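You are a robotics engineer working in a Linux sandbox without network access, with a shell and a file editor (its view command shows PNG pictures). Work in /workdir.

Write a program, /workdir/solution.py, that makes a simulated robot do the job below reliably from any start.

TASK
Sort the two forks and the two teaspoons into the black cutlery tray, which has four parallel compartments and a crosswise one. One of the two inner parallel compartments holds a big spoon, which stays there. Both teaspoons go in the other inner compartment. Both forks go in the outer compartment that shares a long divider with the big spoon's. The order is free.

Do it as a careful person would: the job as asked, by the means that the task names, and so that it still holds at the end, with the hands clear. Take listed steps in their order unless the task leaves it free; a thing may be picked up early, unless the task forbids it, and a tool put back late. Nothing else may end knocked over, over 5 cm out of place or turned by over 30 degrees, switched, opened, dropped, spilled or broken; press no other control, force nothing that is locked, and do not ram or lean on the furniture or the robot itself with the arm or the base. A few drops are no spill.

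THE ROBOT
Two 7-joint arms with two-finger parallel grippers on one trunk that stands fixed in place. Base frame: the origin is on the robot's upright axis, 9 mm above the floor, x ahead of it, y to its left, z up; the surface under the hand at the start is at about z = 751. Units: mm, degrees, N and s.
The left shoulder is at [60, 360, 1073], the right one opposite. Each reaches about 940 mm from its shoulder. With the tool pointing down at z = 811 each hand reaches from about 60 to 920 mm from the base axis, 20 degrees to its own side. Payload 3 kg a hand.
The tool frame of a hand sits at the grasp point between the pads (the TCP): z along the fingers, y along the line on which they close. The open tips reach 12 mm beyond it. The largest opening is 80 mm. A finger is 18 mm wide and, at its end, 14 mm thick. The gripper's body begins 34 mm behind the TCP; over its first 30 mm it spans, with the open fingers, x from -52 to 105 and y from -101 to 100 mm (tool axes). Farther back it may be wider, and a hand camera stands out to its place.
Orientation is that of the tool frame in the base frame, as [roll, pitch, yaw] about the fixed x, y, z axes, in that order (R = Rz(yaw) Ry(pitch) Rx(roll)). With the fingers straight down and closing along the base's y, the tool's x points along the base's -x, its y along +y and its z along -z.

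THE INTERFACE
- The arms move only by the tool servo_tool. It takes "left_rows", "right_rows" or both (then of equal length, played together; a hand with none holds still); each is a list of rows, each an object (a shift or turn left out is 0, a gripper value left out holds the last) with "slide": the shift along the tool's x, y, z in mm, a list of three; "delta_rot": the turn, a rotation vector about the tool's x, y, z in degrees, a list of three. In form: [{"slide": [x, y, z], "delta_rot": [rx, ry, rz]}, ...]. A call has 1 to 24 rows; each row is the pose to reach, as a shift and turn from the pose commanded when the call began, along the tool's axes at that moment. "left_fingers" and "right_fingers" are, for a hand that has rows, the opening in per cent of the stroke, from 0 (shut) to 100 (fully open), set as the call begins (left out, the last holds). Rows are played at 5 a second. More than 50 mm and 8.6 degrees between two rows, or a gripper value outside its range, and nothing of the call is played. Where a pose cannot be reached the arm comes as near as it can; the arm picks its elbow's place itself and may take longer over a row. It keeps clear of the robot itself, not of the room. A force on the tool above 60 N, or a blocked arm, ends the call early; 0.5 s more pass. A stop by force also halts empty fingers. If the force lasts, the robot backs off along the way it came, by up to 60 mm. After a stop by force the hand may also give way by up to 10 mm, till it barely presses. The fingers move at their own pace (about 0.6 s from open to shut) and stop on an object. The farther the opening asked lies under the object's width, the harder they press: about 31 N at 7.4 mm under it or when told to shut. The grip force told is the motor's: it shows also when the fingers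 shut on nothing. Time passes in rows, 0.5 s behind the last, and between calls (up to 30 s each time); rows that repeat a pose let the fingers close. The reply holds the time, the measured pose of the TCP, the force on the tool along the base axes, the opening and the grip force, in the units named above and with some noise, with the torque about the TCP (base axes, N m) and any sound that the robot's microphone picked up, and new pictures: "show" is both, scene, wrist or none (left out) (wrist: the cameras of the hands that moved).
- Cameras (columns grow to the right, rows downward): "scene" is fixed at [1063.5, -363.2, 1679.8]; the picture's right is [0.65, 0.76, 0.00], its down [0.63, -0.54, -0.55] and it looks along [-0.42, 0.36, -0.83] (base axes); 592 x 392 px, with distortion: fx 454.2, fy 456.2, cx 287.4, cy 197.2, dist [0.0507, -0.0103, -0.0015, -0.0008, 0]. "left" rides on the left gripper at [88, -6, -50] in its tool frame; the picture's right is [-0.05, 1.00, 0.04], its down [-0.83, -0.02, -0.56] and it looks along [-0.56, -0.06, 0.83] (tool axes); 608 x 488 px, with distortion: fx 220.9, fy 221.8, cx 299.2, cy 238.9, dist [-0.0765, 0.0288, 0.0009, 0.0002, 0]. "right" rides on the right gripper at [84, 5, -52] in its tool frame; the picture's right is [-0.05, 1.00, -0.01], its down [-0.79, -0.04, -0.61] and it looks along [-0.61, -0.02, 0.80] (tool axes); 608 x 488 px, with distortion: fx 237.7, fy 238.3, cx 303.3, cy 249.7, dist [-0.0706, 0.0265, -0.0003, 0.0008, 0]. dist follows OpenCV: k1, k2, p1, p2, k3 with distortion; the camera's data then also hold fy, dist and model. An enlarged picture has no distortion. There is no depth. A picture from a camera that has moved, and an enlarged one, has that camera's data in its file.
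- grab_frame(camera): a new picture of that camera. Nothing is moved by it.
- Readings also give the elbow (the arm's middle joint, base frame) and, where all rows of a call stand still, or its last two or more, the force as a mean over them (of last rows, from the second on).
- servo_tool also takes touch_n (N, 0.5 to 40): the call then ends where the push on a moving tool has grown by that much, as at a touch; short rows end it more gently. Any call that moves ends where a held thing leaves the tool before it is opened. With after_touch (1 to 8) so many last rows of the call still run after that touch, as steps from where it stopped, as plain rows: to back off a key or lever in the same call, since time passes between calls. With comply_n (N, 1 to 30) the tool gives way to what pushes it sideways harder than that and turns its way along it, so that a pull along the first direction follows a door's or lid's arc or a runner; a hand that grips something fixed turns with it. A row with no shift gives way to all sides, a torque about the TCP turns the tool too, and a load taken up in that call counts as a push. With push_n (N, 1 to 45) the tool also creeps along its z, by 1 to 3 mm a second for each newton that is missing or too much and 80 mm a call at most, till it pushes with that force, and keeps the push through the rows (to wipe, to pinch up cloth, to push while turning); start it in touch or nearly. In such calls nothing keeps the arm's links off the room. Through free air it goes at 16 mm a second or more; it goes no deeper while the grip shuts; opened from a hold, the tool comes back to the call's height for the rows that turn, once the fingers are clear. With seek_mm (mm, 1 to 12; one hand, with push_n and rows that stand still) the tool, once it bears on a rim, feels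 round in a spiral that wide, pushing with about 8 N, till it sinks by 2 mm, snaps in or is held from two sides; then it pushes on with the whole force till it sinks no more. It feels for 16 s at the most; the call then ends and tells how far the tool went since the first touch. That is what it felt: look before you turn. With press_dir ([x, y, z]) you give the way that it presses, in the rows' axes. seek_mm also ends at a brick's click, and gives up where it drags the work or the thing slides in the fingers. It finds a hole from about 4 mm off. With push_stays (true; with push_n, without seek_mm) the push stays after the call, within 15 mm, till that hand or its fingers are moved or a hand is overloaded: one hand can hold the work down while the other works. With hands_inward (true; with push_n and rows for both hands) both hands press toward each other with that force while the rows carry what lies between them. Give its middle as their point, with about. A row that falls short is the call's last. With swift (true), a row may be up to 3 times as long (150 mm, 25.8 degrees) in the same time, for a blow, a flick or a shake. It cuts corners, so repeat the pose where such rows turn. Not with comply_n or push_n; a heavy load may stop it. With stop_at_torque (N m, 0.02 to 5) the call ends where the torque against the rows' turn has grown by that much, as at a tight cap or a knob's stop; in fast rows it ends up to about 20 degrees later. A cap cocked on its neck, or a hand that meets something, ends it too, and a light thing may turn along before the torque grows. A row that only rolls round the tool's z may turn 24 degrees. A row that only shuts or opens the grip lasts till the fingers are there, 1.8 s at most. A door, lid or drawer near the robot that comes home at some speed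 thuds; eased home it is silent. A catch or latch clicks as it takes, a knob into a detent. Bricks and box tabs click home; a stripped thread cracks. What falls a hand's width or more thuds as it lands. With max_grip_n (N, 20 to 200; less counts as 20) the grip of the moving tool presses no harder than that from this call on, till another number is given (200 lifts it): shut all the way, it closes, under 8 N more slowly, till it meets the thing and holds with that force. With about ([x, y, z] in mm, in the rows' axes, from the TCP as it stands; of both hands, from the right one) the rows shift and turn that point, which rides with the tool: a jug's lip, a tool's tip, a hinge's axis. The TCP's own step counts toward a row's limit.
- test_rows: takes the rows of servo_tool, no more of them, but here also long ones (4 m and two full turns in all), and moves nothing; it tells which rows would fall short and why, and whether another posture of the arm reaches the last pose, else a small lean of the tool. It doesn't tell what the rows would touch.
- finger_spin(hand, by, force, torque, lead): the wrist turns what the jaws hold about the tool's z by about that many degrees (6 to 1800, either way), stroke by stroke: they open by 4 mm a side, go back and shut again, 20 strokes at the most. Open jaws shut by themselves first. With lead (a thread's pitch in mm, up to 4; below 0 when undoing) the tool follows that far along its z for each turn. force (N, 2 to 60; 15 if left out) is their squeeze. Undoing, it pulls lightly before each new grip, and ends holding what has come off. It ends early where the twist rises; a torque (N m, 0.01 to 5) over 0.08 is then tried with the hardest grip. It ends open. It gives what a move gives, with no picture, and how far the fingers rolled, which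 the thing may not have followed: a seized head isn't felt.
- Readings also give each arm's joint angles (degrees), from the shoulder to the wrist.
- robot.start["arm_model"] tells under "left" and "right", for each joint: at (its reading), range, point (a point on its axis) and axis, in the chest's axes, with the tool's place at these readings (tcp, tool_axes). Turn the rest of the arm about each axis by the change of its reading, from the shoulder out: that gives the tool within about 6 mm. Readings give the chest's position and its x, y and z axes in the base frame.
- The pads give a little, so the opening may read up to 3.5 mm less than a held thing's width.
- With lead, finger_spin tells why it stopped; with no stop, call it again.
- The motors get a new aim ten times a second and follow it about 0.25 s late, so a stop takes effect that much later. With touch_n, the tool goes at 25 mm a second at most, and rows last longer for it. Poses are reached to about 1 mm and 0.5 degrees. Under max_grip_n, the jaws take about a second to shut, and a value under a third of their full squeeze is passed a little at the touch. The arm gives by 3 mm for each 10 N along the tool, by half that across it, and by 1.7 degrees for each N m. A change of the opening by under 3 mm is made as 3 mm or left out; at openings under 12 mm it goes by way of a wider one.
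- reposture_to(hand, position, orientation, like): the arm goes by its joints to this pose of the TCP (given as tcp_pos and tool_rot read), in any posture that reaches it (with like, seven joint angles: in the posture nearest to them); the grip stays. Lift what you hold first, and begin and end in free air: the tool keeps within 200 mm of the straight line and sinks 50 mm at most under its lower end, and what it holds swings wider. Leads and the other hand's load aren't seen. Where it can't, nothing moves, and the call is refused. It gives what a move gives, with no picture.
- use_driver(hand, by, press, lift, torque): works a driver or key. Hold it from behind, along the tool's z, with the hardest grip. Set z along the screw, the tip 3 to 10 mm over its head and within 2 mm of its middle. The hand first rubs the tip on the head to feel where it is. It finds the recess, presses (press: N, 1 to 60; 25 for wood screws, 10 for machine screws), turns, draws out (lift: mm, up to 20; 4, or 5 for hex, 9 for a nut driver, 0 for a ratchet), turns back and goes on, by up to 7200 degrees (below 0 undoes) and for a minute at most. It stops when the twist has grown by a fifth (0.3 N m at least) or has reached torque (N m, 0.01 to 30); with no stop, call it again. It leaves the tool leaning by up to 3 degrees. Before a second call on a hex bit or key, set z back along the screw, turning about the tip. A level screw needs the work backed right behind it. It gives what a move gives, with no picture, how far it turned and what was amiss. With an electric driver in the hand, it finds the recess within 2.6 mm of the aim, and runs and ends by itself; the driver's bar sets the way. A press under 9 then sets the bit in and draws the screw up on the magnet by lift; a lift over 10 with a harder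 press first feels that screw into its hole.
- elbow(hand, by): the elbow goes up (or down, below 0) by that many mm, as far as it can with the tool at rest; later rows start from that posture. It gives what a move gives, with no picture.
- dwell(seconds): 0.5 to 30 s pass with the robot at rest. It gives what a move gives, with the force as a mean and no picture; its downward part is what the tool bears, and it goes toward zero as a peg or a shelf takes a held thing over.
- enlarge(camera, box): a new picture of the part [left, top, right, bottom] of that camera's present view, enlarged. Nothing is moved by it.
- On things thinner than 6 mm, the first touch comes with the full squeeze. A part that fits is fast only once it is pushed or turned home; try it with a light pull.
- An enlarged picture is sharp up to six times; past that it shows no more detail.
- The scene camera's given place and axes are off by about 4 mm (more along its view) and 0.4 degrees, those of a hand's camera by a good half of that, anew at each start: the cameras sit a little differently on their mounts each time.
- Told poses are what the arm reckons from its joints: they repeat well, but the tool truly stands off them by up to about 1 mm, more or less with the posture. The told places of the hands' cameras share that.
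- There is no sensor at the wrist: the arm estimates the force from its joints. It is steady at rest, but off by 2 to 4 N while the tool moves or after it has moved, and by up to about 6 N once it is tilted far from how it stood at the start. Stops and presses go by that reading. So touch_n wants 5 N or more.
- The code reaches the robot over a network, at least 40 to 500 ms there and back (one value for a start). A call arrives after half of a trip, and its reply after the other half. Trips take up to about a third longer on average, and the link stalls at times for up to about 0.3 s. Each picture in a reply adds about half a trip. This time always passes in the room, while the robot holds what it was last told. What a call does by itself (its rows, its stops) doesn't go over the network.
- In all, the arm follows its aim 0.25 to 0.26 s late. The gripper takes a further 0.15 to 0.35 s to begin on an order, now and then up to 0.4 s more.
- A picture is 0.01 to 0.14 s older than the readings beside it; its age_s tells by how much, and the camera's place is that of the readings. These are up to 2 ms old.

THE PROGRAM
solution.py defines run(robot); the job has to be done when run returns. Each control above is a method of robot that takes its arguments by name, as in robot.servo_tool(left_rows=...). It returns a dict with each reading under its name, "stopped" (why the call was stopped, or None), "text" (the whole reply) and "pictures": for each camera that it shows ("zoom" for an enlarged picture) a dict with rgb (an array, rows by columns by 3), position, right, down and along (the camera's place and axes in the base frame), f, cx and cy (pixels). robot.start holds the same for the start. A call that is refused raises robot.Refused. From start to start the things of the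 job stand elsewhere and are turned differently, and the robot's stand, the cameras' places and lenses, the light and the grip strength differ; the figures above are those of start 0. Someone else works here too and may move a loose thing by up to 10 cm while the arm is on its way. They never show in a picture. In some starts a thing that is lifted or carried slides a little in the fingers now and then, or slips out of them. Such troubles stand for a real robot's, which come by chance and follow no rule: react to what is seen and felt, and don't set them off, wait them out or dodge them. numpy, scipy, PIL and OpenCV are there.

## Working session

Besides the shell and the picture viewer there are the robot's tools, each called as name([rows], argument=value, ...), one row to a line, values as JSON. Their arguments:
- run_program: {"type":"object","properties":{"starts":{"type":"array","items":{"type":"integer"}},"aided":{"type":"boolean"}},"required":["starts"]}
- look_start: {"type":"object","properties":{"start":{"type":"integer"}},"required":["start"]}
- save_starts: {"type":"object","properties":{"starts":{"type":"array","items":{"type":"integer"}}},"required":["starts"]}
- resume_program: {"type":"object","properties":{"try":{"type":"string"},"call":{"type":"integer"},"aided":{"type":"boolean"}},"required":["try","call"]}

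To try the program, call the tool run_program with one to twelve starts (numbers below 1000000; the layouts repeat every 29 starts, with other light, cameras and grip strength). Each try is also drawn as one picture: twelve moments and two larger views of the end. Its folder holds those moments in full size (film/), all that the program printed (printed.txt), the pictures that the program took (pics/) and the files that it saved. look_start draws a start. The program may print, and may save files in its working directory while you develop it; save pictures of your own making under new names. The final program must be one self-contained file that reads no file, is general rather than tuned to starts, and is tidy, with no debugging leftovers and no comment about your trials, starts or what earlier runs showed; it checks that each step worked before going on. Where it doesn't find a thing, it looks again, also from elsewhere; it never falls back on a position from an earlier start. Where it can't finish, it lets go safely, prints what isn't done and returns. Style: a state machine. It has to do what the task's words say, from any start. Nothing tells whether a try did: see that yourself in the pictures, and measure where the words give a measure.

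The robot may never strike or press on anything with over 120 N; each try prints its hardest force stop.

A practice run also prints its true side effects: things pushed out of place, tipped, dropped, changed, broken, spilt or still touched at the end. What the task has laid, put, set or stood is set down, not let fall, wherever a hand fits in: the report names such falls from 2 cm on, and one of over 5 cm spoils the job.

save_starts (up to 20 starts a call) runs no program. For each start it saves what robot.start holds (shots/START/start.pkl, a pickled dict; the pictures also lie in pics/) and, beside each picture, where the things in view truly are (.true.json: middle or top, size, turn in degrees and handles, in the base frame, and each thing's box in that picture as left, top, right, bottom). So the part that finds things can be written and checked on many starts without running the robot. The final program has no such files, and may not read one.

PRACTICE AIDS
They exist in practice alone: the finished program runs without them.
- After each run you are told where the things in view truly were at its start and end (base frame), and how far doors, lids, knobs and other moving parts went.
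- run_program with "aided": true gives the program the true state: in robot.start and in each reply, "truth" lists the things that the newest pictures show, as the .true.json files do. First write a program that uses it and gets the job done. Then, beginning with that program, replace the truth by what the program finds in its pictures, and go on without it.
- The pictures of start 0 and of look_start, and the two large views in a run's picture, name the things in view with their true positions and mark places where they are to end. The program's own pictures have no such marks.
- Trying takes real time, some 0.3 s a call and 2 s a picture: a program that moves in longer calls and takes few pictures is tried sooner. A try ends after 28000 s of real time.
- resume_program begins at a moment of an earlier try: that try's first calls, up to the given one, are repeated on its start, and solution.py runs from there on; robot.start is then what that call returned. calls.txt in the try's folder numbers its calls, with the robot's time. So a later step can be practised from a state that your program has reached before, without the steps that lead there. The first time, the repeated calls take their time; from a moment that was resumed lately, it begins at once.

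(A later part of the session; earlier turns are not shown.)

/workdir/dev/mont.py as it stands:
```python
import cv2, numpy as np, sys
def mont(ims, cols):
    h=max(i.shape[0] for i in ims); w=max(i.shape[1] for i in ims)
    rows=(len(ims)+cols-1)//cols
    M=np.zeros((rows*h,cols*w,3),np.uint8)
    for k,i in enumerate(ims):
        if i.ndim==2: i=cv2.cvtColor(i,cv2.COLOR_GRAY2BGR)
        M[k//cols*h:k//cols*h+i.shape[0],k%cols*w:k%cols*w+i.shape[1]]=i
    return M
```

```bash
cd /workdir && cat src/f_plan.py
```

```text
# ------------------------------------------------------------------- planning

@dataclass(frozen=True)
class Hold:
    """How a piece sits in the hand: the tool's place and pitch in the piece's own frame.

    sense is 1 with the head on the camera's side, else -1.
    """

    along: float
    above: float
    pitch: float
    sense: int

    def pose_at(self, piece, roll=0.0):
        own = np.array([[self.along, 0, self.above]]) / piece.length
        return Pose(*posed(own, [piece.pose])[0, 0].astype(float), piece.yaw + 90 * (1 + self.sense),
                    roll, self.pitch + self.sense * piece.slope)

    @classmethod
    def between(cls, pose, piece):
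        sense = 1 if abs(wrapped(pose.heading - piece.yaw)) > 90 else -1
        offset = pose.place - piece.middle
        own = complex(offset @ direction(piece.yaw), offset[2]) * np.exp(-1j * np.radians(piece.slope))
        return cls(own.real, own.imag, pose.pitch - sense * piece.slope, sense)


@dataclass(frozen=True)
class Grasp:
    """Where to shut the fingers. With to_ground, they first feel for what the piece lies on."""

    cost: float
    pose: Pose
    opening: float
    to_ground: bool


@dataclass(frozen=True)
class SetDown:
    """Where the held piece meets the lane's floor, and how low the hand may go there."""

    cost: float
    pose: Pose
    lowest: float
    piece: Piece


def strain(arm, pose):
    """The cost of stretching for a pose and for the one above it from which it is approached."""
    over = max(arm.overreach(pose), arm.overreach(pose.raised(CARRY_HEIGHT)))
    return np.inf if over > 0 else 0.12 * max(over + 25, 0)


def tip_depth(pose, opening):
    """How far the fingers' lowest corner is under the tool's point."""
    return -min((corners(box) @ pose.turn[2]).min() for box in finger_boxes(opening)[:2])


class LanePlanner:
    """Finds where in a lane an arm can best set a piece down."""

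    END_GAP = 14.0

    def __init__(self, arm, tray, lane, mate_yaw):
        """mate_yaw is the way that a piece already in the lane points, or None."""
        self.arm, self.tray, self.lane, self.mate_yaw = arm, tray, lane, mate_yaw
        self.tops = tray.wall_tops()
        self.hand_poses = cache(self.hand_poses)

    def hand_poses(self, station, heading, pitch):
        """The poses in reach at a place along the lane, each with its cost, as low as they go."""
        options = []
        for roll in (0, 3, -3, 6, -6, 8, -8, 10, -10, 13, -13, 17, -17):
            place = self.tray.to_table(self.tray.lane_middle(self.lane) + (station, 0, 16))
            pose = Pose(*place, heading, roll, pitch)
            across = self.tray.axes[1]
            pose = self.arm.twisted_to(pose.shifted(across * 26 * (pose.turn[:, 2] @ across)))
            if pose is None or self.arm.overreach(pose) > 5:
                continue
            lowest = self.arm.lowest(pose, HANDLE_WIDTH, self.tops, 0.8)
            pose = replace(pose, z=max(lowest, Tray.FLOOR + tip_depth(pose, HANDLE_WIDTH) - 4))
            options.append((0.25 * abs(roll) + strain(self.arm, pose), pose))
            if options[-1][0] == 0:
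                break
        return options

    def best(self, piece, hold, avoid=()):
        """The best set-down for a piece held this way, away from those that failed; or None."""
        slack = np.ptp(self.tray.lane_ends) / 2 - piece.length / 2
        plans = []
        for way, station in itertools.product((1, -1), range(-120, 121, 6)):
            shift = station - way * hold.along
            if abs(shift) > max(slack - self.END_GAP, 4):
                continue
            yaw = self.tray.yaw + 90 * (1 - way)
            cost = 0.02 * abs(shift) + 0.15 * max(28 - slack + abs(shift), 0)
            if self.mate_yaw is not None and abs(wrapped(yaw - self.mate_yaw)) > 90:
                cost += 2
            for effort, low in self.hand_poses(station, yaw + 90 * (1 + hold.sense), round(hold.pitch)):
                pose = replace(low, z=Tray.FLOOR + hold.above)
                fall = max(low.z - pose.z, 0)
                total = cost + effort + 0.4 * fall + 1.5 * max(fall - 10, 0)
                total += 6 * sum(alike(pose, other) for other in avoid)
                x, y, _ = pose.place - hold.along * direction(yaw)
                plans.append(SetDown(total, pose, low.z, replace(piece, x=x, y=y, z=Tray.FLOOR, yaw=yaw, slope=0)))
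        return min((plan for plan in plans if np.isfinite(plan.cost)), key=lambda plan: plan.cost, default=None)


def alike(a, b):
    return apart(a.place, b.place) < 12 and abs(wrapped(a.heading - b.heading)) < 30


def grasp_at(arm, piece, tray, tops, share, sense, pitch, roll, jaws):
    """The deepest grasp at this place on the handle with this lean of the hand, or None.

    jaws holds the opening, and by how much its middle lies beside the handle.
    """
    opening, aside = jaws
    handle = piece.spine(share)[0] + aside * direction(piece.yaw + 90)
    pose = Pose(*handle, piece.yaw + 90 * (1 + sense), roll, pitch + sense * piece.slope)
    pose = arm.twisted_to(pose.shifted(-pose.turn[:, 2] * (TIP - BEST_BITE)))
    if pose is None or not -8 < pose.pitch < 42 or arm.overreach(pose) > 5:
        return None
    on_ground = tray.ground(handle) + tip_depth(pose, opening) + GROUND_GAP
    height = max(pose.z, on_ground, arm.lowest(pose, opening, tops, 2.0 if opening > 15 else -1.0))
    bite = BEST_BITE + (height - pose.z) * pose.turn[2, 2] - HANDLE_WIDTH / 2 * abs(pose.turn[2, 1])
    to_ground = height < on_ground + 0.5
    if bite < (-1 if to_ground and roll == 0 else 2):
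        return None
    pose = replace(pose, z=height)
    cost = 0.4 * (BEST_BITE - bite) + 1.5 * max(5 - bite, 0) + strain(arm, pose)
    return Grasp(cost, pose, opening, to_ground)


def plan_grasp(lanes, piece, tops, avoid, bound):
    """The cheapest grasp under the bound that also lets the piece be set down in the lane, or None."""
    def wish(share, sense, pitch, roll, jaws):
        return (14 * abs(share - BALANCE_SHARE) + 0.5 * (1 - sense) + 0.15 * abs(pitch)
                + 0.3 * abs(roll) + 0.2 * (24 - jaws[0]) + 1.5 * abs(jaws[1]))

    choices = itertools.product(BALANCE_SHARE - np.arange(0, 0.45, 0.06), (1, -1),
                                (-20, -6, 0, 6, 12, 18, 24, 32), (0, 4, -4, 8, -8, 12, -12, 17, -17),
                                ((24, 0), (14, 0), (12.5, 2), (12.5, -2)))
    set_down = cache(lambda *hold: lanes.best(piece, Hold(*hold)))
    best = None
    for choice in sorted(choices, key=lambda choice: wish(*choice)):
        if wish(*choice) >= bound:
            break
        grasp = grasp_at(lanes.arm, piece, lanes.tray, tops, *choice)
        if grasp is None:
            continue
        cost = wish(*choice) + grasp.cost + 4 * sum(alike(grasp.pose, other) for other in avoid)
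        hold = Hold.between(grasp.pose, piece)
        plan = set_down(round(hold.along), round(hold.above), round(hold.pitch), hold.sense) if cost < bound else None
        if plan:
            cost += plan.cost + 0.006 * abs(plan.pose.heading - grasp.pose.heading)
            if cost < bound:
                best, bound = replace(grasp, cost=cost), cost
    return best


def way_into_the_open(arm, piece, tray, tops):
    """The shift that gives a piece's handle the most room without taking it off the table."""
    walls = KDTree(tops[tops[:, 2] > piece.z + 3, :2])
    outline, handle = piece.outline(), piece.spine(BALANCE_SHARE)[0]
    outline = outline[outline[:, 2] < outline[:, 2].min() + 22]
    on_table = np.vstack([handle + 3 * SPOKES, tray.to_table(tray.border(Tray.WALL, 0)[:, 0])])
    table = cv2.convexHull(on_table[:, :2].astype(np.float32))

    def room(points):
        return np.min(walls.query(points[..., :2])[0])

    def free(shift):
        return (room(outline + shift) > min(room(outline), 5) - 1.5
                and cv2.pointPolygonTest(table, tuple((handle + shift)[:2]), False) > 0)

    def merit(shift):
        stretch = max(arm.overreach(Pose(*(handle + shift), 0)) + 25, 0)
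        return min(room(handle + shift), 115) - stretch - 0.15 * np.linalg.norm(shift)

    shifts = [shift for way in SPOKES for shift in itertools.takewhile(free, np.outer(range(3, 91, 3), way))]
    return max([np.zeros(3), *shifts], key=merit)


def plan_slide(arm, piece, tray, tops):
    """Where the shut fingertips can press on a hemmed-in piece, and the shift that frees it; or None."""
    shift = way_into_the_open(arm, piece, tray, tops)
    if not shift.any():
        return None
    leans = sorted(itertools.product((0, 12, -12, 24, -24), (0, 12, -12, 24, 36)), key=np.linalg.norm)
    tips = np.vstack([corners(box) for box in finger_boxes(0)[:2]])
    for lean, share, turn in itertools.product(leans, (0, -0.15, 0.33, -0.35), range(0, 360, 15)):
        pose = Pose(*piece.spine(share)[0], arm.bearing(piece.middle) + turn, *lean)
        ends = tips @ pose.turn.T
        pose = arm.twisted_to(pose.shifted(-ends[ends[:, 2] < ends[:, 2].min() + 0.1].mean(0)), 5)
        if pose and all(np.isfinite(strain(arm, step)) and arm.lowest(step, 0, tops, 1.5) < step.z - 3
                        for step in (pose, pose.shifted(shift / 2), pose.shifted(shift))):
            return pose, shift
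    return None
```

```bash
cd /workdir && cat src/g_job.py; cat dev/build.sh dev/wrap.py dev/ed.py
```

```text
# -------------------------------------------------------------------- the job

class State(Enum):
    SURVEY = auto()       # look over the whole table
    CHECK_TRAY = auto()   # see what lies where in the tray
    CHOOSE = auto()       # pick the next piece to go for
    INSPECT = auto()      # measure it and its surroundings from close by
    PLAN = auto()         # choose the arm, the grasp and the lane
    SLIDE = auto()        # draw a hemmed-in piece into the open
    APPROACH = auto()     # go over the piece and see that it is still there
    GRASP = auto()
    CARRY = auto()
    AIM = auto()          # see that the lane is under the piece
    REFIND_TRAY = auto()  # it isn't: look for the tray, with the piece in the hand
    SET_DOWN = auto()
    LOST = auto()         # the piece has left the fingers
    PUT_BACK = auto()     # the piece can't be set down as it is held
    FINISH = auto()
    END = auto()


# Where a hand looks from (x, and y toward its own side) in the rounds of the search.
SURVEYS = [[(620, 80), (520, 220), (690, 330), (520, 490)],
           [(740, 60), (440, 140), (780, 300), (440, 400), (680, 560), (520, 490)],
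           [(520, 30), (800, 180), (600, 280), (770, 480), (560, 640), (520, 490)]]
PIECES_OF_A_KIND = 2
MOST_SURVEYS = 5
MOST_INSPECTIONS = 45
MOST_CARRIES = 4      # with one grasp
RELAY_COST = 22.0     # of going by way of the spare lane, to take a new grasp there
OTHER_ARM_COST = 4.0


class Job:
    """The state machine. Each state is a method that gives the next state."""

    def __init__(self, robot):
        readings = dict(robot.start)
        self.arms = [Arm(robot, name, readings) for name in ("right", "left")]
        self.surveys = self.inspections = self.misses = self.carries = 0
        self.tray = None
        self.lanes = {}                          # where each kind belongs
        self.sorted = {FORK: [], TEASPOON: []}   # the pieces that lie there
        self.in_tray = []                        # the pieces last seen in or on the tray
        self.strays = []                         # those of them that are still to be put right
        self.leads = []                          # what may be pieces on the table
        self.dismissed = []                      # where a close look found nothing
        self.loose = set()                       # kinds of which a piece was let go outside its lane
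        self.failures = []                       # poses at which a grasp or a set-down failed
        self.odd_width = np.inf                  # of the last grip, if it didn't suit the handle
        self.piece = self.tops = self.lane = self.hold = None
        self.grasp_plan = self.slide_plan = self.set_down_plan = None

    def step(self, state):
        return getattr(self, state.name.lower())()

    def use(self, arm):
        """Work with this arm from now on, with the other one out of its way."""
        self.arm = arm
        for other in self.arms:
            if other is not arm:
                other.park()

    def nearest_arm(self, point):
        return min(self.arms, key=lambda arm: apart(arm.shoulder, point))

    def workspace(self, points):
        """Which of the points lie ahead of the robot and within an arm's length."""
        return (points[..., 0] > 380) & np.any([apart(points, arm.shoulder) < 930 for arm in self.arms], 0)

    def missing(self, kind):
        return max(PIECES_OF_A_KIND - len(self.sorted[kind]), 0)

    def astray(self, piece):
        """Whether this is a fork or teaspoon outside its lane, and not the big spoon mistaken for one."""
        return (piece.kind in self.sorted and self.tray.lane_of(piece) != self.lanes[piece.kind]
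                and not any(other.kind is BIG_SPOON and apart(piece.spine((0, 0.35)), other.spine((0, 0.35))).max() < 10
                            for other in self.in_tray))

    def lane_planner(self, arm, lane):
        mates = [piece for piece in self.in_tray if self.tray.lane_of(piece) == lane]
        return LanePlanner(arm, self.tray, lane, mates[0].yaw if mates else None)

    def holding(self):
        return self.arm.width > 1.2

    # Finding things.

    def survey(self):
        if self.surveys == MOST_SURVEYS:
            return State.FINISH
        views = []
        for arm in self.arms:
            self.use(arm)
            shots = []
            for x, y in SURVEYS[self.surveys % len(SURVEYS)]:
                arm.travel(arm.in_reach(Pose(x, arm.side * y, 320, 0, 0, 15), 15), STROKE)
                shots.append(arm.shot())
            arm.calibrate(shots)
            views += [arm.view(shot) for shot in shots]
        threshold = LEAD_SCORE - 0.025 * self.surveys
        self.surveys += 1
        self.tray = find_tray(views, self.tray if self.lanes else None) or self.tray
        if self.tray is None:
            return State.SURVEY
        self.leads, self.dismissed = find_on_table(views, self.tray, self.workspace, threshold), []
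        return State.CHECK_TRAY

    def look_at_tray(self, opening):
        """Find the tray anew from above. Gives close views of it, or None if it doesn't show."""
        tray = self.tray
        for turn in (0, 90):
            wide, close = self.arm.look_twice(tray.middle, 370, tray.yaw + turn, tray.wall_tops(), opening)
            found = find_tray(wide + close, tray)
            if found and apart(found.middle, tray.middle) < 15:
                self.tray = found
                return close
            self.tray = tray = found or tray
        return None

    def check_tray(self):
        self.use(self.arm)
        views = self.look_at_tray(STROKE)
        if views is None:
            return State.SURVEY
        pieces = find_anyhow(views, self.tray, lambda points: self.tray.covers(points, 20))
        big_spoons = [piece for piece in pieces + self.in_tray
                      if piece.kind is BIG_SPOON and self.tray.lane_of(piece) in (1, 2)]
        if not self.lanes:
            if not big_spoons:
                return State.SURVEY
            lane = self.tray.lane_of(big_spoons[0])
            self.lanes = {TEASPOON: 3 - lane, FORK: 0 if lane == 1 else 3}
        self.in_tray = [piece for piece in pieces if piece.kind is not BIG_SPOON] + big_spoons[:1]
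        self.strays = [piece for piece in pieces if self.astray(piece)]
        for kind in self.sorted:
            self.recount(kind, [piece for piece in pieces if piece.kind is kind])
        return State.CHOOSE

    def recount(self, kind, seen):
        """Bring the count of a kind's sorted pieces into line with those seen in the tray.

        One piece may hide another that it lies on, so seeing fewer proves nothing.
        """
        home = [piece for piece in seen if self.tray.lane_of(piece) == self.lanes[kind]]
        if len(home) > len(self.sorted[kind]) and (kind in self.loose or not self.sorted[kind]):
            self.sorted[kind] = home
            self.loose.discard(kind)
        elif self.sorted[kind] and not seen:
            self.sorted[kind].pop()
            self.loose.add(kind)

    def choose(self):
        if self.strays:
            self.piece = self.strays.pop(0)
        elif not any(map(self.missing, self.sorted)):
            return State.FINISH
        elif not self.leads:
            return State.SURVEY
        else:
            self.piece = max(self.leads, key=lambda lead: lead.score + bool(self.missing(lead.kind))
                             + 0.15 * (self.nearest_arm(lead.middle) is self.arm))
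            self.leads.remove(self.piece)
        return State.INSPECT

    def inspect(self):
        if self.inspections == MOST_INSPECTIONS:
            return State.FINISH
        self.inspections += 1
        lead = self.piece
        self.use(self.nearest_arm(lead.middle))
        wide, close = self.arm.look_twice(lead.middle, 280, lead.yaw + 10 * self.surveys - 10, lead.middle + 155 * SPOKES)
        nearby = find_on_table(wide, self.tray, lambda points: (apart(points, lead.middle) < 260)
                               & self.workspace(points), LEAD_SCORE)
        piece = self.measure(lead, close)
        if piece is None:
            self.dismissed.append(lead.middle)
            known = self.dismissed + [other.middle for other in self.leads]
            self.leads += [other for other in nearby
                           if apart(other.middle, lead.middle) < 160 and apart(known, other.middle).min() > 25]
            return State.CHOOSE
        self.piece = piece
        self.leads = [other for other in self.leads if apart(other.middle, piece.middle) > 30]
        others = [other for other in nearby if apart(other.middle, piece.middle) > 25]
        others += [other for other in self.in_tray
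                   if other.kind is not piece.kind or apart(other.middle, piece.middle) > 25]
        self.tops = np.vstack([self.tray.wall_tops(), *round_tops(find_rims(wide, piece.middle)),
                               *(other.outline() for other in others)])
        return State.PLAN

    def measure(self, lead, views):
        """The piece to be sorted that close views show at about the lead's place, or None."""
        def within(points):
            return apart(points, lead.middle) < 60

        for piece in find_on_table(views, self.tray, within, SURE_SCORE):
            flat = replace(piece, z=0, slope=0, roll=0).fitted(views, (4, 1, 0.5, 1, 0, 0, 6))
            if flat.score > max(piece.score - 0.06, SURE_SCORE):
                return flat
        return next(filter(self.astray, find_anyhow(views, self.tray, within)), None)

    # Taking a piece.

    def plan(self):
        piece, home = self.piece, self.lanes[self.piece.kind]
        spare = 3 - self.lanes[FORK]
        lanes = [(home, 0.0)]
        if self.tray.lane_of(piece) != spare:
            onward = [self.lane_planner(arm, home).best(piece, Hold(0, 16, 0, 1)) for arm in self.arms]
            lanes += [(spare, RELAY_COST + min((plan.cost for plan in onward if plan), default=np.inf))]
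        best, bound = None, np.inf
        arms = sorted(self.arms, key=lambda arm: arm is not self.arm)
        for (lane, extra), arm in itertools.product(lanes, arms):
            extra += OTHER_ARM_COST * (arm is not self.arm)
            grasp = plan_grasp(self.lane_planner(arm, lane), piece, self.tops, self.failures, bound - extra)
            if grasp:
                best, bound = (arm, lane, grasp), grasp.cost + extra
        if best is None or self.misses >= 3:
            self.misses = 0
            self.slide_plan = plan_slide(self.arm, piece, self.tray, self.tops)
            if self.slide_plan:
                return State.SLIDE
        if best is None:
            return State.CHOOSE
        arm, self.lane, self.grasp_plan = best
        self.use(arm)
        return State.APPROACH

    def slide(self):
        arm, (pose, shift) = self.arm, self.slide_plan
        if arm.travel(replace(pose, z=CLEAR_HEIGHT), 0) and arm.move(pose.raised(12), 5, touch_n=8):
            arm.move(pose.raised(-10), 1.2, touch_n=6)
            if arm.move(arm.pose.shifted(shift), 4, push_n=7, press_dir=(-UP @ pose.turn).tolist()):
                self.piece = self.piece.shifted(shift)
        return State.CHECK_TRAY if self.tray.covers(self.piece.middle) else State.INSPECT

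    def approach(self):
        arm, plan = self.arm, self.grasp_plan
        if not arm.travel(replace(plan.pose, z=CLEAR_HEIGHT + max(self.piece.z, 0)), plan.opening):
            self.failures.append(plan.pose)
            return State.INSPECT
        view = arm.view(arm.shot(), self.piece.z)
        seen = self.piece.fitted([view], (2, 2, 0.5, 1, 0, 0, 0), partly=True)
        return State.GRASP if seen.score > LEAD_SCORE else self.missed()

    def grasp(self):
        arm, plan, piece = self.arm, self.grasp_plan, self.piece
        if not self.lower_fingers(plan):
            return self.missed()
        arm.grip(0)
        self.hold = Hold.between(arm.pose, piece)
        if not self.grip_suits():
            arm.grip(max(plan.opening, arm.width + 4))
            return self.missed()
        if self.tray.covers(piece.middle) and self.sorted[piece.kind] and piece.kind not in self.loose:
            self.sorted[piece.kind].pop()
        self.loose.discard(piece.kind)
        self.misses = self.carries = 0
        return State.CARRY

    def missed(self):
        self.misses += 1
        self.failures.append(self.grasp_plan.pose)
        return State.INSPECT

    def lower_fingers(self, plan):
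        """Bring the open fingers down around the handle. Tells whether they got there."""
        arm = self.arm
        if not arm.move(plan.pose.raised(5), 5, touch_n=8):
            return False
        if not plan.to_ground:
            return arm.move(plan.pose, 1, touch_n=6) or (arm.pose.z < plan.pose.z + 2.5
                                                         and arm.move(arm.pose.raised(GROUND_GAP), 1))
        arm.move(plan.pose.raised(-9), 1, touch_n=6)
        surprise = arm.pose.z + GROUND_GAP - plan.pose.z
        if abs(surprise) > 4.5:
            return False
        arm.table_felt += surprise
        return arm.move(plan.pose, 1)

    def grip_suits(self):
        """Whether the fingers stopped at the handle's width, or twice running at the same other one."""
        piece, width = self.piece, self.arm.width
        expected = 2 * piece.length * piece.kind.half_width(self.hold.along / piece.length)
        least = expected * abs(np.cos(np.radians(piece.roll))) - 2.5
        suits = self.holding() and width < 15 and (least < width < expected + 3 or abs(width - self.odd_width) < 2)
        self.odd_width = np.inf if suits else width
        return suits

    # Putting it away.

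    @property
    def carry_height(self):
        droop = abs(np.sin(np.radians(self.piece.slope))) * (self.piece.length / 2 + abs(self.hold.along))
        return CARRY_HEIGHT + self.hold.above + droop

    def carry(self):
        arm = self.arm
        self.carries += 1
        plan = self.set_down_plan = self.lane_planner(arm, self.lane).best(self.piece, self.hold, self.failures)
        if plan is None or self.carries > MOST_CARRIES:
            return State.PUT_BACK
        arrived = (arm.rise(self.carry_height) and self.holding()
                   and arm.move(replace(plan.pose, z=self.carry_height), 30))
        if not self.holding():
            return State.LOST
        if not arrived:
            self.failures.append(plan.pose)
            return State.CARRY
        return State.AIM if self.carries == 1 else State.SET_DOWN

    def aim(self):
        views = [self.arm.view(self.arm.shot(), self.tray.height)]
        seen, place = self.tray.adjusted(views), self.set_down_plan.pose.place
        along, across, _ = abs(seen.to_tray(place) - self.tray.to_tray(place))
        return State.SET_DOWN if seen.support(views) > 0.35 and along < 8 and across < 3 else State.REFIND_TRAY

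    def refind_tray(self):
        self.arm.rise(self.carry_height)
        found = self.look_at_tray(None)
        if not self.holding():
            return State.LOST
        return State.CARRY if found else State.PUT_BACK

    def set_down(self):
        arm, plan, kind = self.arm, self.set_down_plan, self.piece.kind
        bottom = replace(plan.pose, z=max(plan.pose.z - 3, plan.lowest))
        slow_from = max(plan.pose.z + 16, bottom.z + 3)
        if arm.move(replace(bottom, z=slow_from), 4, touch_n=7):
            arm.move(bottom, 1.2, touch_n=6)
        if not self.holding():
            return State.LOST
        if arm.pose.z > slow_from + 3:
            self.failures.append(plan.pose)
            return State.REFIND_TRAY
        arm.grip(max(arm.width + 6, 12.5))
        arm.rise(CLEAR_HEIGHT)
        if self.lane == self.lanes[kind]:
            self.sorted[kind].append(plan.piece)
        else:
            self.loose.add(kind)
        return State.CHECK_TRAY

    def lost(self):
        pose = self.arm.pose
        yaw = pose.heading - 90 * (1 + self.hold.sense)
        x, y, _ = pose.place - self.hold.along * direction(yaw)
        self.leads.append(replace(self.piece, x=x, y=y, z=0, yaw=yaw))
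        self.loose.add(self.piece.kind)
        return State.CHECK_TRAY if self.tray.covers((x, y, 0), 20) else State.CHOOSE

    def put_back(self):
        arm, plan = self.arm, self.grasp_plan
        if apart(arm.pose.place, plan.pose.place) > 3:
            arm.rise(self.carry_height)
            arm.move(replace(plan.pose, z=self.carry_height), 30)
        arm.move(replace(arm.pose, z=plan.pose.z), 3, touch_n=7)
        if not self.holding():
            return State.LOST
        arm.grip(plan.opening)
        self.loose.add(self.piece.kind)
        return self.missed()

    def finish(self):
        for arm in self.arms:
            arm.park()
        for kind in self.sorted:
            left = max(self.missing(kind), sum(piece.kind is kind and self.astray(piece) for piece in self.in_tray))
            if left:
                print(f"Not done: {left} {kind.name}(s) not sorted into the tray.")
        return State.END


def run(robot):
    job = Job(robot)
    state = State.SURVEY
    while state is not State.END:
        state = job.step(state)
#!/bin/bash
cd /workdir
if [ "$1" = final ]; then cat src/*.py > solution.py; else cat src/*.py dev/wrap.py $1 > solution.py; fi
python -c "import ast;ast.parse(open('solution.py').read())"


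# ======== development recorder
import pickle, time, traceback, zlib
def _p(p): return f"{p.kind.name[:3]}({p.x:.0f},{p.y:.0f},{p.z:.0f} a{wrapped(p.yaw):.0f} s{p.slope:.0f} r{p.roll:.0f} L{p.length:.0f} q{p.score:.2f})"
def _v(p): return '['+' '.join(f'{v:.0f}' for v in p.values)+']'
class _Rec:
    def __init__(s, robot): s.r=robot; s.start=robot.start; s.Refused=robot.Refused; s.calls=[]; s.lines=[]; s.truth=None; s.known=set()
    def say(s,*a): s.lines.append(' '.join(map(str,a)))
    def __getattr__(s,name):
        def call(**kw):
            rep=getattr(s.r,name)(**kw)
            s.calls.append((name,kw,rep))
            if name=='reposture_to': s.say('   #',len(s.calls),'REPOSTURE')
            if rep.get('stopped'): s.say('   #',len(s.calls),'STOP',rep['stopped'].split(': ',1)[-1][:40].replace('the force on the tool changed by as much','touch'),[rep.get(h+'_tcp_pos') for h in('left','right') if h+'_rows' in kw])
            if rep.get('truth') and name=='grab_frame':
                s.truth=rep['truth']
                for t in s.truth:
                    if t['name'] in('fork','teaspoon','spoon','cutlery tray') and 'centre' in t and not any(n==t['name'] and np.abs(np.subtract(c,[*t['centre'],t['yaw']])).max()<3 for n,c in s.known):
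                        s.known.add((t['name'],(*t['centre'],t['yaw']))); s.say('   TRUE',t['name'][:4],np.round(t['centre']).astype(int).tolist(),'a',t['yaw'],'tilt',t['tilt'])
            return rep
        return call
_find=find_pieces
def run(robot):
    global find_pieces
    rec=_Rec(robot)
    def find_pieces(*a,**k):
        t=time.process_time(); r=_find(*a,**k); rec.say('   found',' '.join(map(_p,r)),f'{time.process_time()-t:.1f}s'); return r
    job=Job(rec); state=State.SURVEY; seq=[]; marks=[]
    try:
        while state is not State.END:
            t=time.process_time(); n=len(rec.calls); marks.append((n,state.name)); new=job.step(state); x=''
            if state is State.SURVEY: x=f'{[(round(a.table_seen,1),a.camera_error.round(1).tolist()) for a in job.arms]}'
            if state in(State.SURVEY,State.CHECK_TRAY,State.REFIND_TRAY) and job.tray: x+=' tray '+' '.join(f'{v:.1f}' for v in job.tray.__dict__.values())+f' n{[len(v) for v in job.sorted.values()]}'
            if new is State.PLAN: x=_p(job.piece)
            if new is State.SLIDE: x=f'{_v(job.slide_plan[0])} by {job.slide_plan[1].round()}'
            if new is State.APPROACH: g=job.grasp_plan; x=f'c{g.cost:.1f} {_v(g.pose)} o{g.opening} {g.to_ground} lane {job.lane}'
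            if state is State.GRASP: x=f'w{job.arm.width} odd {job.odd_width} felt-seen {job.arm.table_felt-job.arm.table_seen:.1f}'
            if state is State.CARRY and job.set_down_plan: d=job.set_down_plan; h=job.hold; x=f'hold {h.along:.0f},{h.above:.0f},{h.pitch:.0f},{h.sense} c{d.cost:.1f} {_v(d.pose)} low{d.lowest:.0f} w{job.arm.width}'
            rec.say(n,state.name,job.arm.name[0],x,f'({time.process_time()-t:.0f}s)'); seq.append(state.name); state=new
            if len(rec.calls)>520: print('CUT'); break
    except Exception: rec.say(traceback.format_exc()); print(traceback.format_exc()[-500:])
    finally: find_pieces=_find
    short={'SURVEY':'S','CHECK_TRAY':'T','CHOOSE':' ','INSPECT':'i','PLAN':'','APPROACH':'a','GRASP':'g','CARRY':'c','AIM':'','SET_DOWN':'d','FINISH':'F'}
    print(''.join(short.get(s,'<'+s+'>') for s in seq))
    open('trace.txt','w').write('\n'.join(rec.lines)+'\n')
    pickle.dump(dict(start=robot.start,calls=rec.calls,marks=marks),open('log.pkl','wb'))
def sub(f,a,b):
    f='/workdir/src/'+{'a':'a_head','b':'b_view','c':'c_tray','d':'d_piece','e':'e_arm','f':'f_plan','g':'g_job'}[f]+'.py'
    s=open(f).read(); assert s.count(a)==1,(f,a,s.count(a)); open(f,'w').write(s.replace(a,b))
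def between(f,a,z,b):
    "replace from a up to (not including) z; z=None: to the end"
    f='/workdir/src/'+{'a':'a_head','b':'b_view','c':'c_tray','d':'d_piece','e':'e_arm','f':'f_plan','g':'g_job'}[f]+'.py'
    s=open(f).read(); assert s.count(a)==1,(f,a,s.count(a)); i=s.index(a); j=s.index(z,i) if z else len(s); open(f,'w').write(s[:i]+b+s[j:])
```

```bash
cd /workdir && ls runs | tail -30; ls runs/011_start41*; cut -c1-220 runs/011_start41*/trace.txt | grep -v "found" | head -150
```

```text
007_start0
008_start1
008_start12
008_start13
008_start17
008_start2
008_start6
009_start10
009_start11
009_start3
009_start4
009_start5
009_start7
009_start8
009_start9
010_start12
010_start14
010_start15
010_start2
010_start4
010_start6
011_start12
011_start16
011_start2
011_start3
011_start31
011_start33
011_start41
011_start5
011_start7
calls.txt
film
film.png
log.pkl
pics
printed.txt
solution.py
trace.txt
   TRUE fork [728, 176, 767] a 20.0 tilt 0
   TRUE fork [722, 449, 767] a 103.0 tilt 0
   TRUE teas [491, -454, 763] a -102.0 tilt 0
   TRUE teas [595, -558, 763] a 65.0 tilt 0
   TRUE cutl [679, -104, 782] a 177.0 tilt 0
   TRUE spoo [715, -75, 769] a -93.0 tilt 0
0 SURVEY l [(756.7, [0.7, 0.8, 2.8]), (756.4, [-3.4, -2.8, -0.6])] tray 678.8 -104.1 267.0 339.4 293.6 52.1 n[0, 0] (11s)
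17 CHECK_TRAY l  tray 678.0 -103.3 267.3 339.8 293.9 51.3 n[0, 0] (11s)
24 CHOOSE l  (0s)
24 INSPECT l for(722,447,-1 a103 s0 r0 L189 q0.69) (4s)
30 PLAN l c1.3 [722 448 14 -77 0 0] o24 True lane 0 (4s)
30 APPROACH l  (0s)
   # 34 STOP touch [[722.2, 448.5, 768.4]]
32 GRASP l w5.8 odd inf felt-seen -0.8 (0s)
   # 37 STOP the held thing left the tool; the comman [[720.7, 448.3, 832.1]]
36 CARRY l hold 2,13,0,1 c0.8 [575 -68 17 -93 0 0] low19 w0.0 (0s)
37 LOST l  (0s)
37 CHOOSE l  (0s)
   TRUE fork [722, 441, 767] a 103.0 tilt 0
37 INSPECT l for(723,439,-0 a103 s0 r0 L188 q0.69) (4s)
44 PLAN l c1.3 [722 441 14 -77 0 0] o24 True lane 0 (4s)
44 APPROACH l  (0s)
   # 48 STOP touch [[722.7, 441.1, 768.4]]
46 GRASP l w6.1 odd inf felt-seen -0.8 (0s)
50 CARRY l hold 1,14,-0,1 c0.5 [575 -68 18 -93 0 0] low19 w5.8 (0s)
   TRUE fork [573, -69, 852] a 87.0 tilt 1
52 AIM l  (0s)
53 SET_DOWN l  (0s)
   TRUE fork [576, -70, 771] a 88.0 tilt 0
57 CHECK_TRAY l  tray 678.3 -103.3 267.3 339.8 293.9 51.4 n[0, 0] (12s)
63 CHOOSE l  (0s)
63 INSPECT r for(575,-70,3 a88 s0 r1 L188 q0.75) (7s)
71 PLAN r c5.6 [575 -68 19 88 0 -0] o14 False lane 3 (0s)
71 APPROACH r  (0s)
73 GRASP r w5.8 odd inf felt-seen 0.0 (0s)
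76 CARRY r hold 2,17,0,-1 c0.8 [785 -78 21 87 3 0] low21 w5.8 (0s)
   TRUE fork [786, -81, 853] a 88.0 tilt 3
78 AIM r  (0s)
79 SET_DOWN r  (0s)
   TRUE fork [787, -81, 771] a 88.0 tilt 0
83 CHECK_TRAY r  tray 678.3 -102.4 267.0 340.3 294.7 50.7 n[1, 0] (18s)
89 CHOOSE r  (0s)
89 INSPECT r tea(491,-453,-0 a-102 s0 r0 L140 q0.55) (3s)
95 PLAN r c0.2 [491 -455 14 78 0 0] o24 True lane 1 (0s)
95 APPROACH r  (0s)
   # 99 STOP touch [[490.8, -454.9, 768.2]]
97 GRASP r w5.0 odd inf felt-seen -1.3 (0s)
101 CARRY r hold 1,14,0,1 c0.0 [645 -71 18 87 0 0] low15 w4.7 (0s)
   TRUE teas [647, -70, 850] a -93.0 tilt 4
103 AIM r  (0s)
   # 106 STOP touch [[645.7, -70.5, 773.3]]
104 SET_DOWN r  (0s)
   TRUE teas [647, -69, 767] a -93.0 tilt 0
108 CHECK_TRAY r  tray 678.4 -102.5 267.0 340.3 294.7 51.0 n[1, 1] (19s)
114 CHOOSE r  (0s)
114 INSPECT r tea(596,-556,-0 a65 s0 r0 L140 q0.50) (4s)
120 PLAN r c1.4 [596 -554 14 -115 0 0] o24 True lane 1 (0s)
120 APPROACH r  (0s)
   # 125 STOP touch [[596.3, -554.7, 768.3]]
123 GRASP r w4.7 odd inf felt-seen -1.2 (0s)
   # 129 STOP the held thing left the tool; the comman [[608.8, -440.4, 854.8]]
127 CARRY r hold 2,14,0,1 c0.0 [645 -71 18 87 0 0] low15 w0.0 (0s)
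129 LOST r  (0s)
129 CHOOSE r  (0s)
   TRUE teas [620, -527, 763] a 100.0 tilt 5
129 INSPECT r  (4s)
135 CHOOSE r  (0s)
135 INSPECT r tea(621,-527,-0 a100 s0 r0 L140 q0.56) (3s)
141 PLAN r c1.2 [621 -525 14 -80 0 0] o24 True lane 1 (0s)
141 APPROACH r  (0s)
   # 145 STOP touch [[620.7, -525.0, 768.4]]
143 GRASP r w5.0 odd inf felt-seen -1.1 (0s)
   # 148 STOP the held thing left the tool; the comman [[620.4, -525.1, 853.9]]
147 CARRY r hold 1,14,-0,1 c0.0 [645 -71 18 87 0 0] low15 w0.0 (0s)
148 LOST r  (0s)
148 CHOOSE r  (0s)
   TRUE teas [633, -567, 763] a 93.0 tilt 18
148 INSPECT r tea(634,-567,-0 a92 s0 r0 L142 q0.53) (4s)
154 PLAN r c1.1 [634 -566 14 -88 0 0] o24 True lane 1 (0s)
154 APPROACH r  (0s)
   # 158 STOP touch [[634.4, -565.9, 768.5]]
156 GRASP r w4.7 odd inf felt-seen -1.0 (0s)
   # 161 STOP the held thing left the tool; the comman [[633.1, -566.4, 839.0]]
160 CARRY r hold 2,13,0,1 c0.0 [645 -71 17 87 0 0] low15 w0.0 (0s)
161 LOST r  (0s)
161 CHOOSE r  (0s)
   TRUE teas [631, -581, 763] a 92.0 tilt 13
161 INSPECT r tea(633,-583,0 a91 s0 r0 L147 q0.45) (3s)
168 PLAN r c1.1 [633 -582 14 -89 0 0] o24 False lane 1 (0s)
168 APPROACH r  (0s)
170 GRASP r w5.0 odd inf felt-seen -1.0 (0s)
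   # 175 STOP the held thing left the tool; the comman [[642.9, -197.0, 855.1]]
173 CARRY r hold 1,15,0,1 c0.0 [645 -71 19 87 0 0] low15 w0.0 (0s)
175 LOST r  (0s)
   TRUE teas [643, -237, 765] a 171.0 tilt 155
175 CHECK_TRAY r  tray 678.4 -102.7 267.0 339.8 294.2 51.3 n[1, 1] (18s)
181 CHOOSE r  (0s)
181 INSPECT r tea(642,-236,-3 a169 s-5 r16 L140 q0.56) (8s)
187 PLAN r [642 -235 20 87 0 0] by [5. 4. 0.] (14s)
   # 190 STOP touch [[642.2, -234.5, 775.9]]
187 SLIDE r  (0s)
   TRUE teas [646, -232, 768] a 168.0 tilt 176
191 CHECK_TRAY r  tray 678.3 -102.7 267.0 339.8 294.3 51.3 n[1, 1] (18s)
198 CHOOSE r  (0s)
198 INSPECT r tea(648,-231,2 a168 s-14 r-1 L138 q0.59) (7s)
204 PLAN r  (12s)
204 CHOOSE r  (0s)
204 INSPECT r tea(647,-233,1 a171 s-13 r31 L140 q0.58) (7s)
210 PLAN r [645 -230 23 42 0 0] by [ 3. -1.  0.] (16s)
   # 214 STOP touch [[645.3, -230.9, 776.2]]
210 SLIDE r  (0s)
   TRUE teas [649, -232, 768] a 168.0 tilt 176
215 CHECK_TRAY r  tray 678.4 -102.5 267.0 340.5 294.8 50.7 n[1, 1] (18s)
222 CHOOSE r  (0s)
222 INSPECT r tea(651,-232,4 a170 s-13 r16 L138 q0.60) (8s)
228 PLAN r c9.4 [655 -234 21 -10 0 -7] o12.5 False lane 1 (2s)
228 APPROACH r  (0s)
   # 232 STOP touch [[655.6, -234.0, 784.4]]
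231 GRASP r w12.2 odd inf felt-seen -1.0 (0s)
232 INSPECT r tea(650,-231,4 a168 s-11 r6 L141 q0.63) (8s)
239 PLAN r c21.8 [664 -232 25 -12 -4 1] o12.5 False lane 1 (6s)
239 APPROACH r  (0s)
241 GRASP r w11.5 odd 0.0 felt-seen -1.0 (0s)
245 INSPECT r tea(649,-231,4 a169 s-11 r9 L141 q0.64) (8s)
252 PLAN r c25.5 [663 -232 25 -11 -4 1] o12.5 False lane 1 (6s)
252 APPROACH r  (0s)
254 GRASP r w11.5 odd 0.0 felt-seen -1.0 (0s)
   TRUE teas [649, -229, 768] a 172.0 tilt 176
258 INSPECT r tea(649,-228,4 a173 s-11 r8 L141 q0.67) (8s)
265 PLAN r [647 -228 27 58 0 0] by [-0. -3.  0.] (4s)
265 SLIDE r  (0s)
   TRUE teas [649, -232, 768] a 172.0 tilt 176
269 CHECK_TRAY r  tray 678.3 -101.9 266.7 340.1 294.5 51.0 n[1, 1] (19s)
276 CHOOSE r  (0s)
276 INSPECT r tea(649,-231,6 a173 s-9 r13 L140 q0.65) (8s)
282 PLAN r c14.5 [662 -234 24 173 0 15] o12.5 False lane 1 (4s)
282 APPROACH r  (0s)
   # 286 STOP touch [[662.0, -233.7, 785.0]]
284 GRASP r w12.6 odd 0.0 felt-seen -1.0 (0s)
286 INSPECT r tea(648,-230,5 a173 s-10 r14 L141 q0.65) (8s)
293 PLAN r c17.3 [645 -230 26 173 4 4] o12.5 False lane 1 (6s)
293 APPROACH r  (0s)
295 GRASP r w11.9 odd 0.0 felt-seen -1.0 (0s)
299 INSPECT r tea(649,-230,5 a173 s-9 r14 L140 q0.65) (8s)
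306 PLAN r c17.1 [697 -235 20 -7 0 3] o12.5 False lane 1 (6s)
306 APPROACH r  (0s)
   # 310 STOP touch [[697.4, -235.3, 781.9]]
309 GRASP r w12.2 odd 0.0 felt-seen -1.0 (0s)
310 INSPECT r tea(649,-231,5 a173 s-12 r9 L141 q0.70) (8s)
317 PLAN r c17.7 [679 -233 26 -7 -4 -6] o12.5 False lane 1 (6s)
```

```bash
cd /workdir && ls dev; cat dev/p6.py; cat dev/e10.py; cat dev/lib.py; cat dev/ends.py
```

```text
base.py
build.sh
data.py
e1.py
e10.py
e2.py
e3.py
e4.py
e5.py
e6.py
e7.py
e8.py
e9.py
ed.py
ends.py
lib.py
mkset.py
mont.py
p1.py
p2.py
p3.py
p4.py
p5.py
p6.py
t.py
tp2.py
tplan.py
wrap.py


_rng=np.random.default_rng(1)
def _carry(self):
    arm=self.arm; height=CARRY_HEIGHT+self.hold.above
    rng=np.random.default_rng(int(abs(self.tray.x*10))+self.inspections)
    plan=self.set_down_plan=self.lane_planner(arm,self.piece.kind).best(self.piece,self.hold)
    arm.rise(height)
    if not self.holding(): return State.LOST
    a=arm.pose.values; b=replace(plan.pose,z=height).values
    sh=np.linspace(0,1,50); sh=sh[self.tray.covers((a+(b-a)*sh[:,None])[:,:3],35)]
    u=rng.uniform(sh.min(),0.93)
    arm.move(Pose(*(a+(b-a)*u)),30); arm.shot()
    arm.grip(30)
    pose=arm.pose; mid=level(pose.place,30)
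    arm.look_twice(mid,290,pose.heading,mid+(self.piece.length/2+50)*direction(np.arange(0,360,30)))
    self.sorted[self.piece.kind].append(plan.piece)
    return State.CHECK_TRAY
Job.carry=_carry
Job.astray=lambda self,p: False
_fin=Job.finish
def _finish(self):
    for x,y in((900,50),(960,200),(850,-400)):
        mid=np.array([x,y,0.]); self.use(self.nearest_arm(mid))
        self.arm.look_twice(mid,280,0,mid+150*direction(np.arange(0,360,30)))
    return State.END
Job.finish=_finish
"resting hypotheses on pieces near the ground"
from lib import *
import multiprocessing as mp
cv2.setNumThreads(1)
def work(a):
    f,state=a; S_=pickle.load(open(f,'rb')); T=sol.Tray(*S_['tray']); out=[]
    for pr in S_['pairs']:
        if pr[0]['state']!=state: continue
        Z=[V(pr[1]),V(pr[3])]; ctr=Z[0].locate(*np.mean(np.nonzero(np.isfinite(Z[0].grey)),1)[::-1],0)
        c=[t for t in cutlery(pr[1]) if t['name']!='spoon']
        if not c: continue
        t=min(c,key=lambda t:sol.apart(t['centre'],ctr))
        if sol.apart(t['centre'],ctr)>70: continue
        within=lambda p:sol.apart(p,t['centre'])<30
        ps=(sol.find_on_table(Z,T,within,.41) if t['tilt']<5 and not T.covers(t['centre']) else []) or sol.find_anyhow(Z,T,within)
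        for p in ps:
            m=match(p,pr[1])
            if m and m[0] is t:
                g=T.ground(p.middle); up,dn=p.resting(Z,g,True),p.resting(Z,g,False)
                out.append((t['tilt'],round(t['centre'][2]-S_['z']-g),t['name'][:4],S_['name'][9:],pr[0]['i'],round(p.score,2),round(up.score,2),round(dn.score,2),p.pose[[2,4,5]].round().tolist()))
    return out
if __name__=='__main__':
    R=sum(mp.Pool(2).map(work,[(f,'CARRY') for f in glob.glob('/workdir/sets/009*')]+[(f,'INSPECT') for f in glob.glob('/workdir/sets/011*')],1),[])
    fl=[r for r in R if r[0]<6 and r[1]<16]
    print('flat: free-up',np.percentile([r[5]-r[6] for r in fl],(0,50,90,100)),'up-dn',np.percentile([r[6]-r[7] for r in fl],(0,10,50)),'up',np.percentile([r[6] for r in fl],(0,10,50)))
    for r in sorted(r for r in R if r not in fl): print(*r)
import sys, glob, types, time
sys.path.insert(0,'/workdir/dev')
from mont import *; from data import *
def load():
    m=types.ModuleType('sol'); sys.modules['sol']=m
    src=''.join(open(f).read() for f in sorted(glob.glob('/workdir/src/*.py')))
    open('/tmp/sol.py','w').write(src)
    exec(compile(src,'/tmp/sol.py','exec'),m.__dict__); return m
sol=load()
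np.set_printoptions(precision=2,suppress=True,linewidth=160)
def mkview(e,h,z,opening=80,shift=np.zeros(3)):
    p,R=e[h]; pic=e['pic']
    parts=[sol.corners(b)@R.T+p-pic['position'] for b in sol.finger_boxes(opening)+sol.PALM[:2]]
    return sol.View(pic,pic['position']+R@shift-[0,0,z],parts)
def show(v):
    return np.clip(np.nan_to_num(np.exp(v.colour)-25),0,255).astype(np.uint8)[...,::-1].copy()
def dots(im,v,P,col,r=1):
    for c,r_ in zip(*v.project(np.reshape(P,(-1,3)))):
        if abs(c)<5000 and abs(r_)<5000: cv2.circle(im,(int(c*16),int(r_*16)),int(r*16),col,-1,cv2.LINE_AA,4)
def cmp(p,T,z):
    n={'big spoon':'spoon'}.get(p.kind.name,p.kind.name)
    t=min([t for t in T if t['name']==n],key=lambda t:np.hypot(t['centre'][0]-p.x,t['centre'][1]-p.y))
    d=np.array([sol.direction(p.yaw),sol.direction(p.yaw+90)])@(p.middle-t['centre']); dy=sol.wrapped(p.yaw-t['yaw'])
    if np.hypot(*d[:2])>20 or abs(sol.wrapped(dy,360 if n!="spoon" else 360))>20: return f'[FALSE {n} {p.score:.2f} {p.x:.0f},{p.y:.0f}]'
    return f"[{n[:2]} {p.score:.2f} {d[0]:.0f},{d[1]:.0f} z{p.z-t['foot_top_z'][0]+z:.0f} a{dy:.0f} L{p.length-t['size'][0]:.0f} r{p.roll:.0f}]"
import os
def runlog(name):
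    d=sorted(glob.glob(f'/workdir/runs/{name}'))[-1]
    return pickle.load(open(d+'/log.pkl','rb'))
def pics(L):
    "index (1-based call), state, hand, kind, picture, readings, truth"
    rd=dict(L['start']); out=[]
    for i,(n,kw,rep) in enumerate(L['calls']):
        if n in('grab_frame','enlarge'):
            st=[m for k,m in L['marks'] if k<=i][-1]
            out.append(dict(i=i+1,state=st,visit=[k for k,m in L['marks'] if k<=i][-1],hand=kw['camera'],zoom=n=='enlarge',pic=list(rep['pictures'].values())[0],rd=dict(rd),truth=rep.get('truth')))
        else: rd.update(rep)
    return out
class Fake:
    class Refused(Exception): pass
    def __init__(s,L): s.start=L['start']
def arms(L):
    "calibrated arms for a run log"
    A={}; P=pics(L)
    for h in('right','left'):
        a=A[h]=sol.Arm(Fake(L),h,dict(L['start'])); sh=[]
        for p in [p for p in P if p['hand']==h][:4]:
            a.readings=p['rd']; sh.append((p['pic'],*a.base_pose))
        a.calibrate(sh)
    return A
def viewof(A,p):
    a=A[p['hand']]; a.readings=p['rd']; return a.view((p['pic'],*a.base_pose))
def true_tray(L,i=None):
    for rep in ([L['start']]+[c[2] for c in L['calls']]) if i is None else [c[2] for c in L['calls'][i-1:]]:
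        for t in rep.get('truth') or []:
            if t['name']=='cutlery tray' and 'centre' in t: return sol.Tray(*t['centre'][:2],t['yaw']+90,t['size'][1],t['size'][0],t['size'][2]),t['foot_top_z'][0]
def tv(t): return np.array(list(t.__dict__.values()))
def groups(P,state):
    "pictures of each visit of a state"
    out=[]; last=-9
    for p in P:
        if p['state']==state:
            if p['visit']!=last: out.append([])
            out[-1].append(p); last=p['visit']
    return out
def sets(pat='*'):
    for f in sorted(glob.glob(f'/workdir/sets/{pat}.pkl')): yield pickle.load(open(f,'rb'))
def V(q,h=0):
    place,turn=q['pose']; o=q['pic']['position']+turn@q['err']
    return sol.View(q['pic'],o-q['table']*sol.UP,[sol.corners(b)@turn.T+place-o for b in sol.finger_boxes(q['width'])+sol.PALM[:1]],h)
def cutlery(q): return [t for t in q['truth'] if t['name'] in('fork','teaspoon','spoon')]
def match(p,q):
    "truth entry and errors (along, across, yaw, length), or None"
    n={'big spoon':'spoon'}.get(p.kind.name,p.kind.name); best=None
    for t in cutlery(q):
        d=np.array([sol.direction(t['yaw']),sol.direction(t['yaw']+90)])@(p.middle-t['centre']); dy=sol.wrapped(p.yaw-t['yaw'])
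        if t['name']==n and abs(d[0])<20 and abs(d[1])<10 and abs(dy)<(15 if t['tilt']<30 else 45) and (best is None or np.hypot(*d)<np.hypot(*best[1][:2])): best=t,np.array([*d,dy,p.length-t['size'][0]])
    return best
from lib import *
for d in sorted(glob.glob('/workdir/runs/'+sys.argv[1])):
    L=runlog(os.path.basename(d)); P=[p for p in pics(L) if p['state']=='CHECK_TRAY' and not p['zoom']]
    if not P: continue
    T,z=true_tray(L); out=[]
    for n in('fork','teaspoon'):
        c=sorted([t for t in P[-1]['truth'] if t['name']==n and T.covers(t['centre'])],key=lambda t:t['centre'][2])
        if len(c)==2: dd=T.axes@np.subtract(c[1]['centre'],c[0]['centre']); out.append(f"{n[:4]} d{dd[0]:4.0f}{dd[1]:4.0f}{dd[2]:3.0f} a{sol.wrapped(c[1]['yaw']-c[0]['yaw']):5.0f} tilt {c[0]['tilt']:3d} {c[1]['tilt']:3d}")
    print(f'{d[14:]:12}',' | '.join(out))
```

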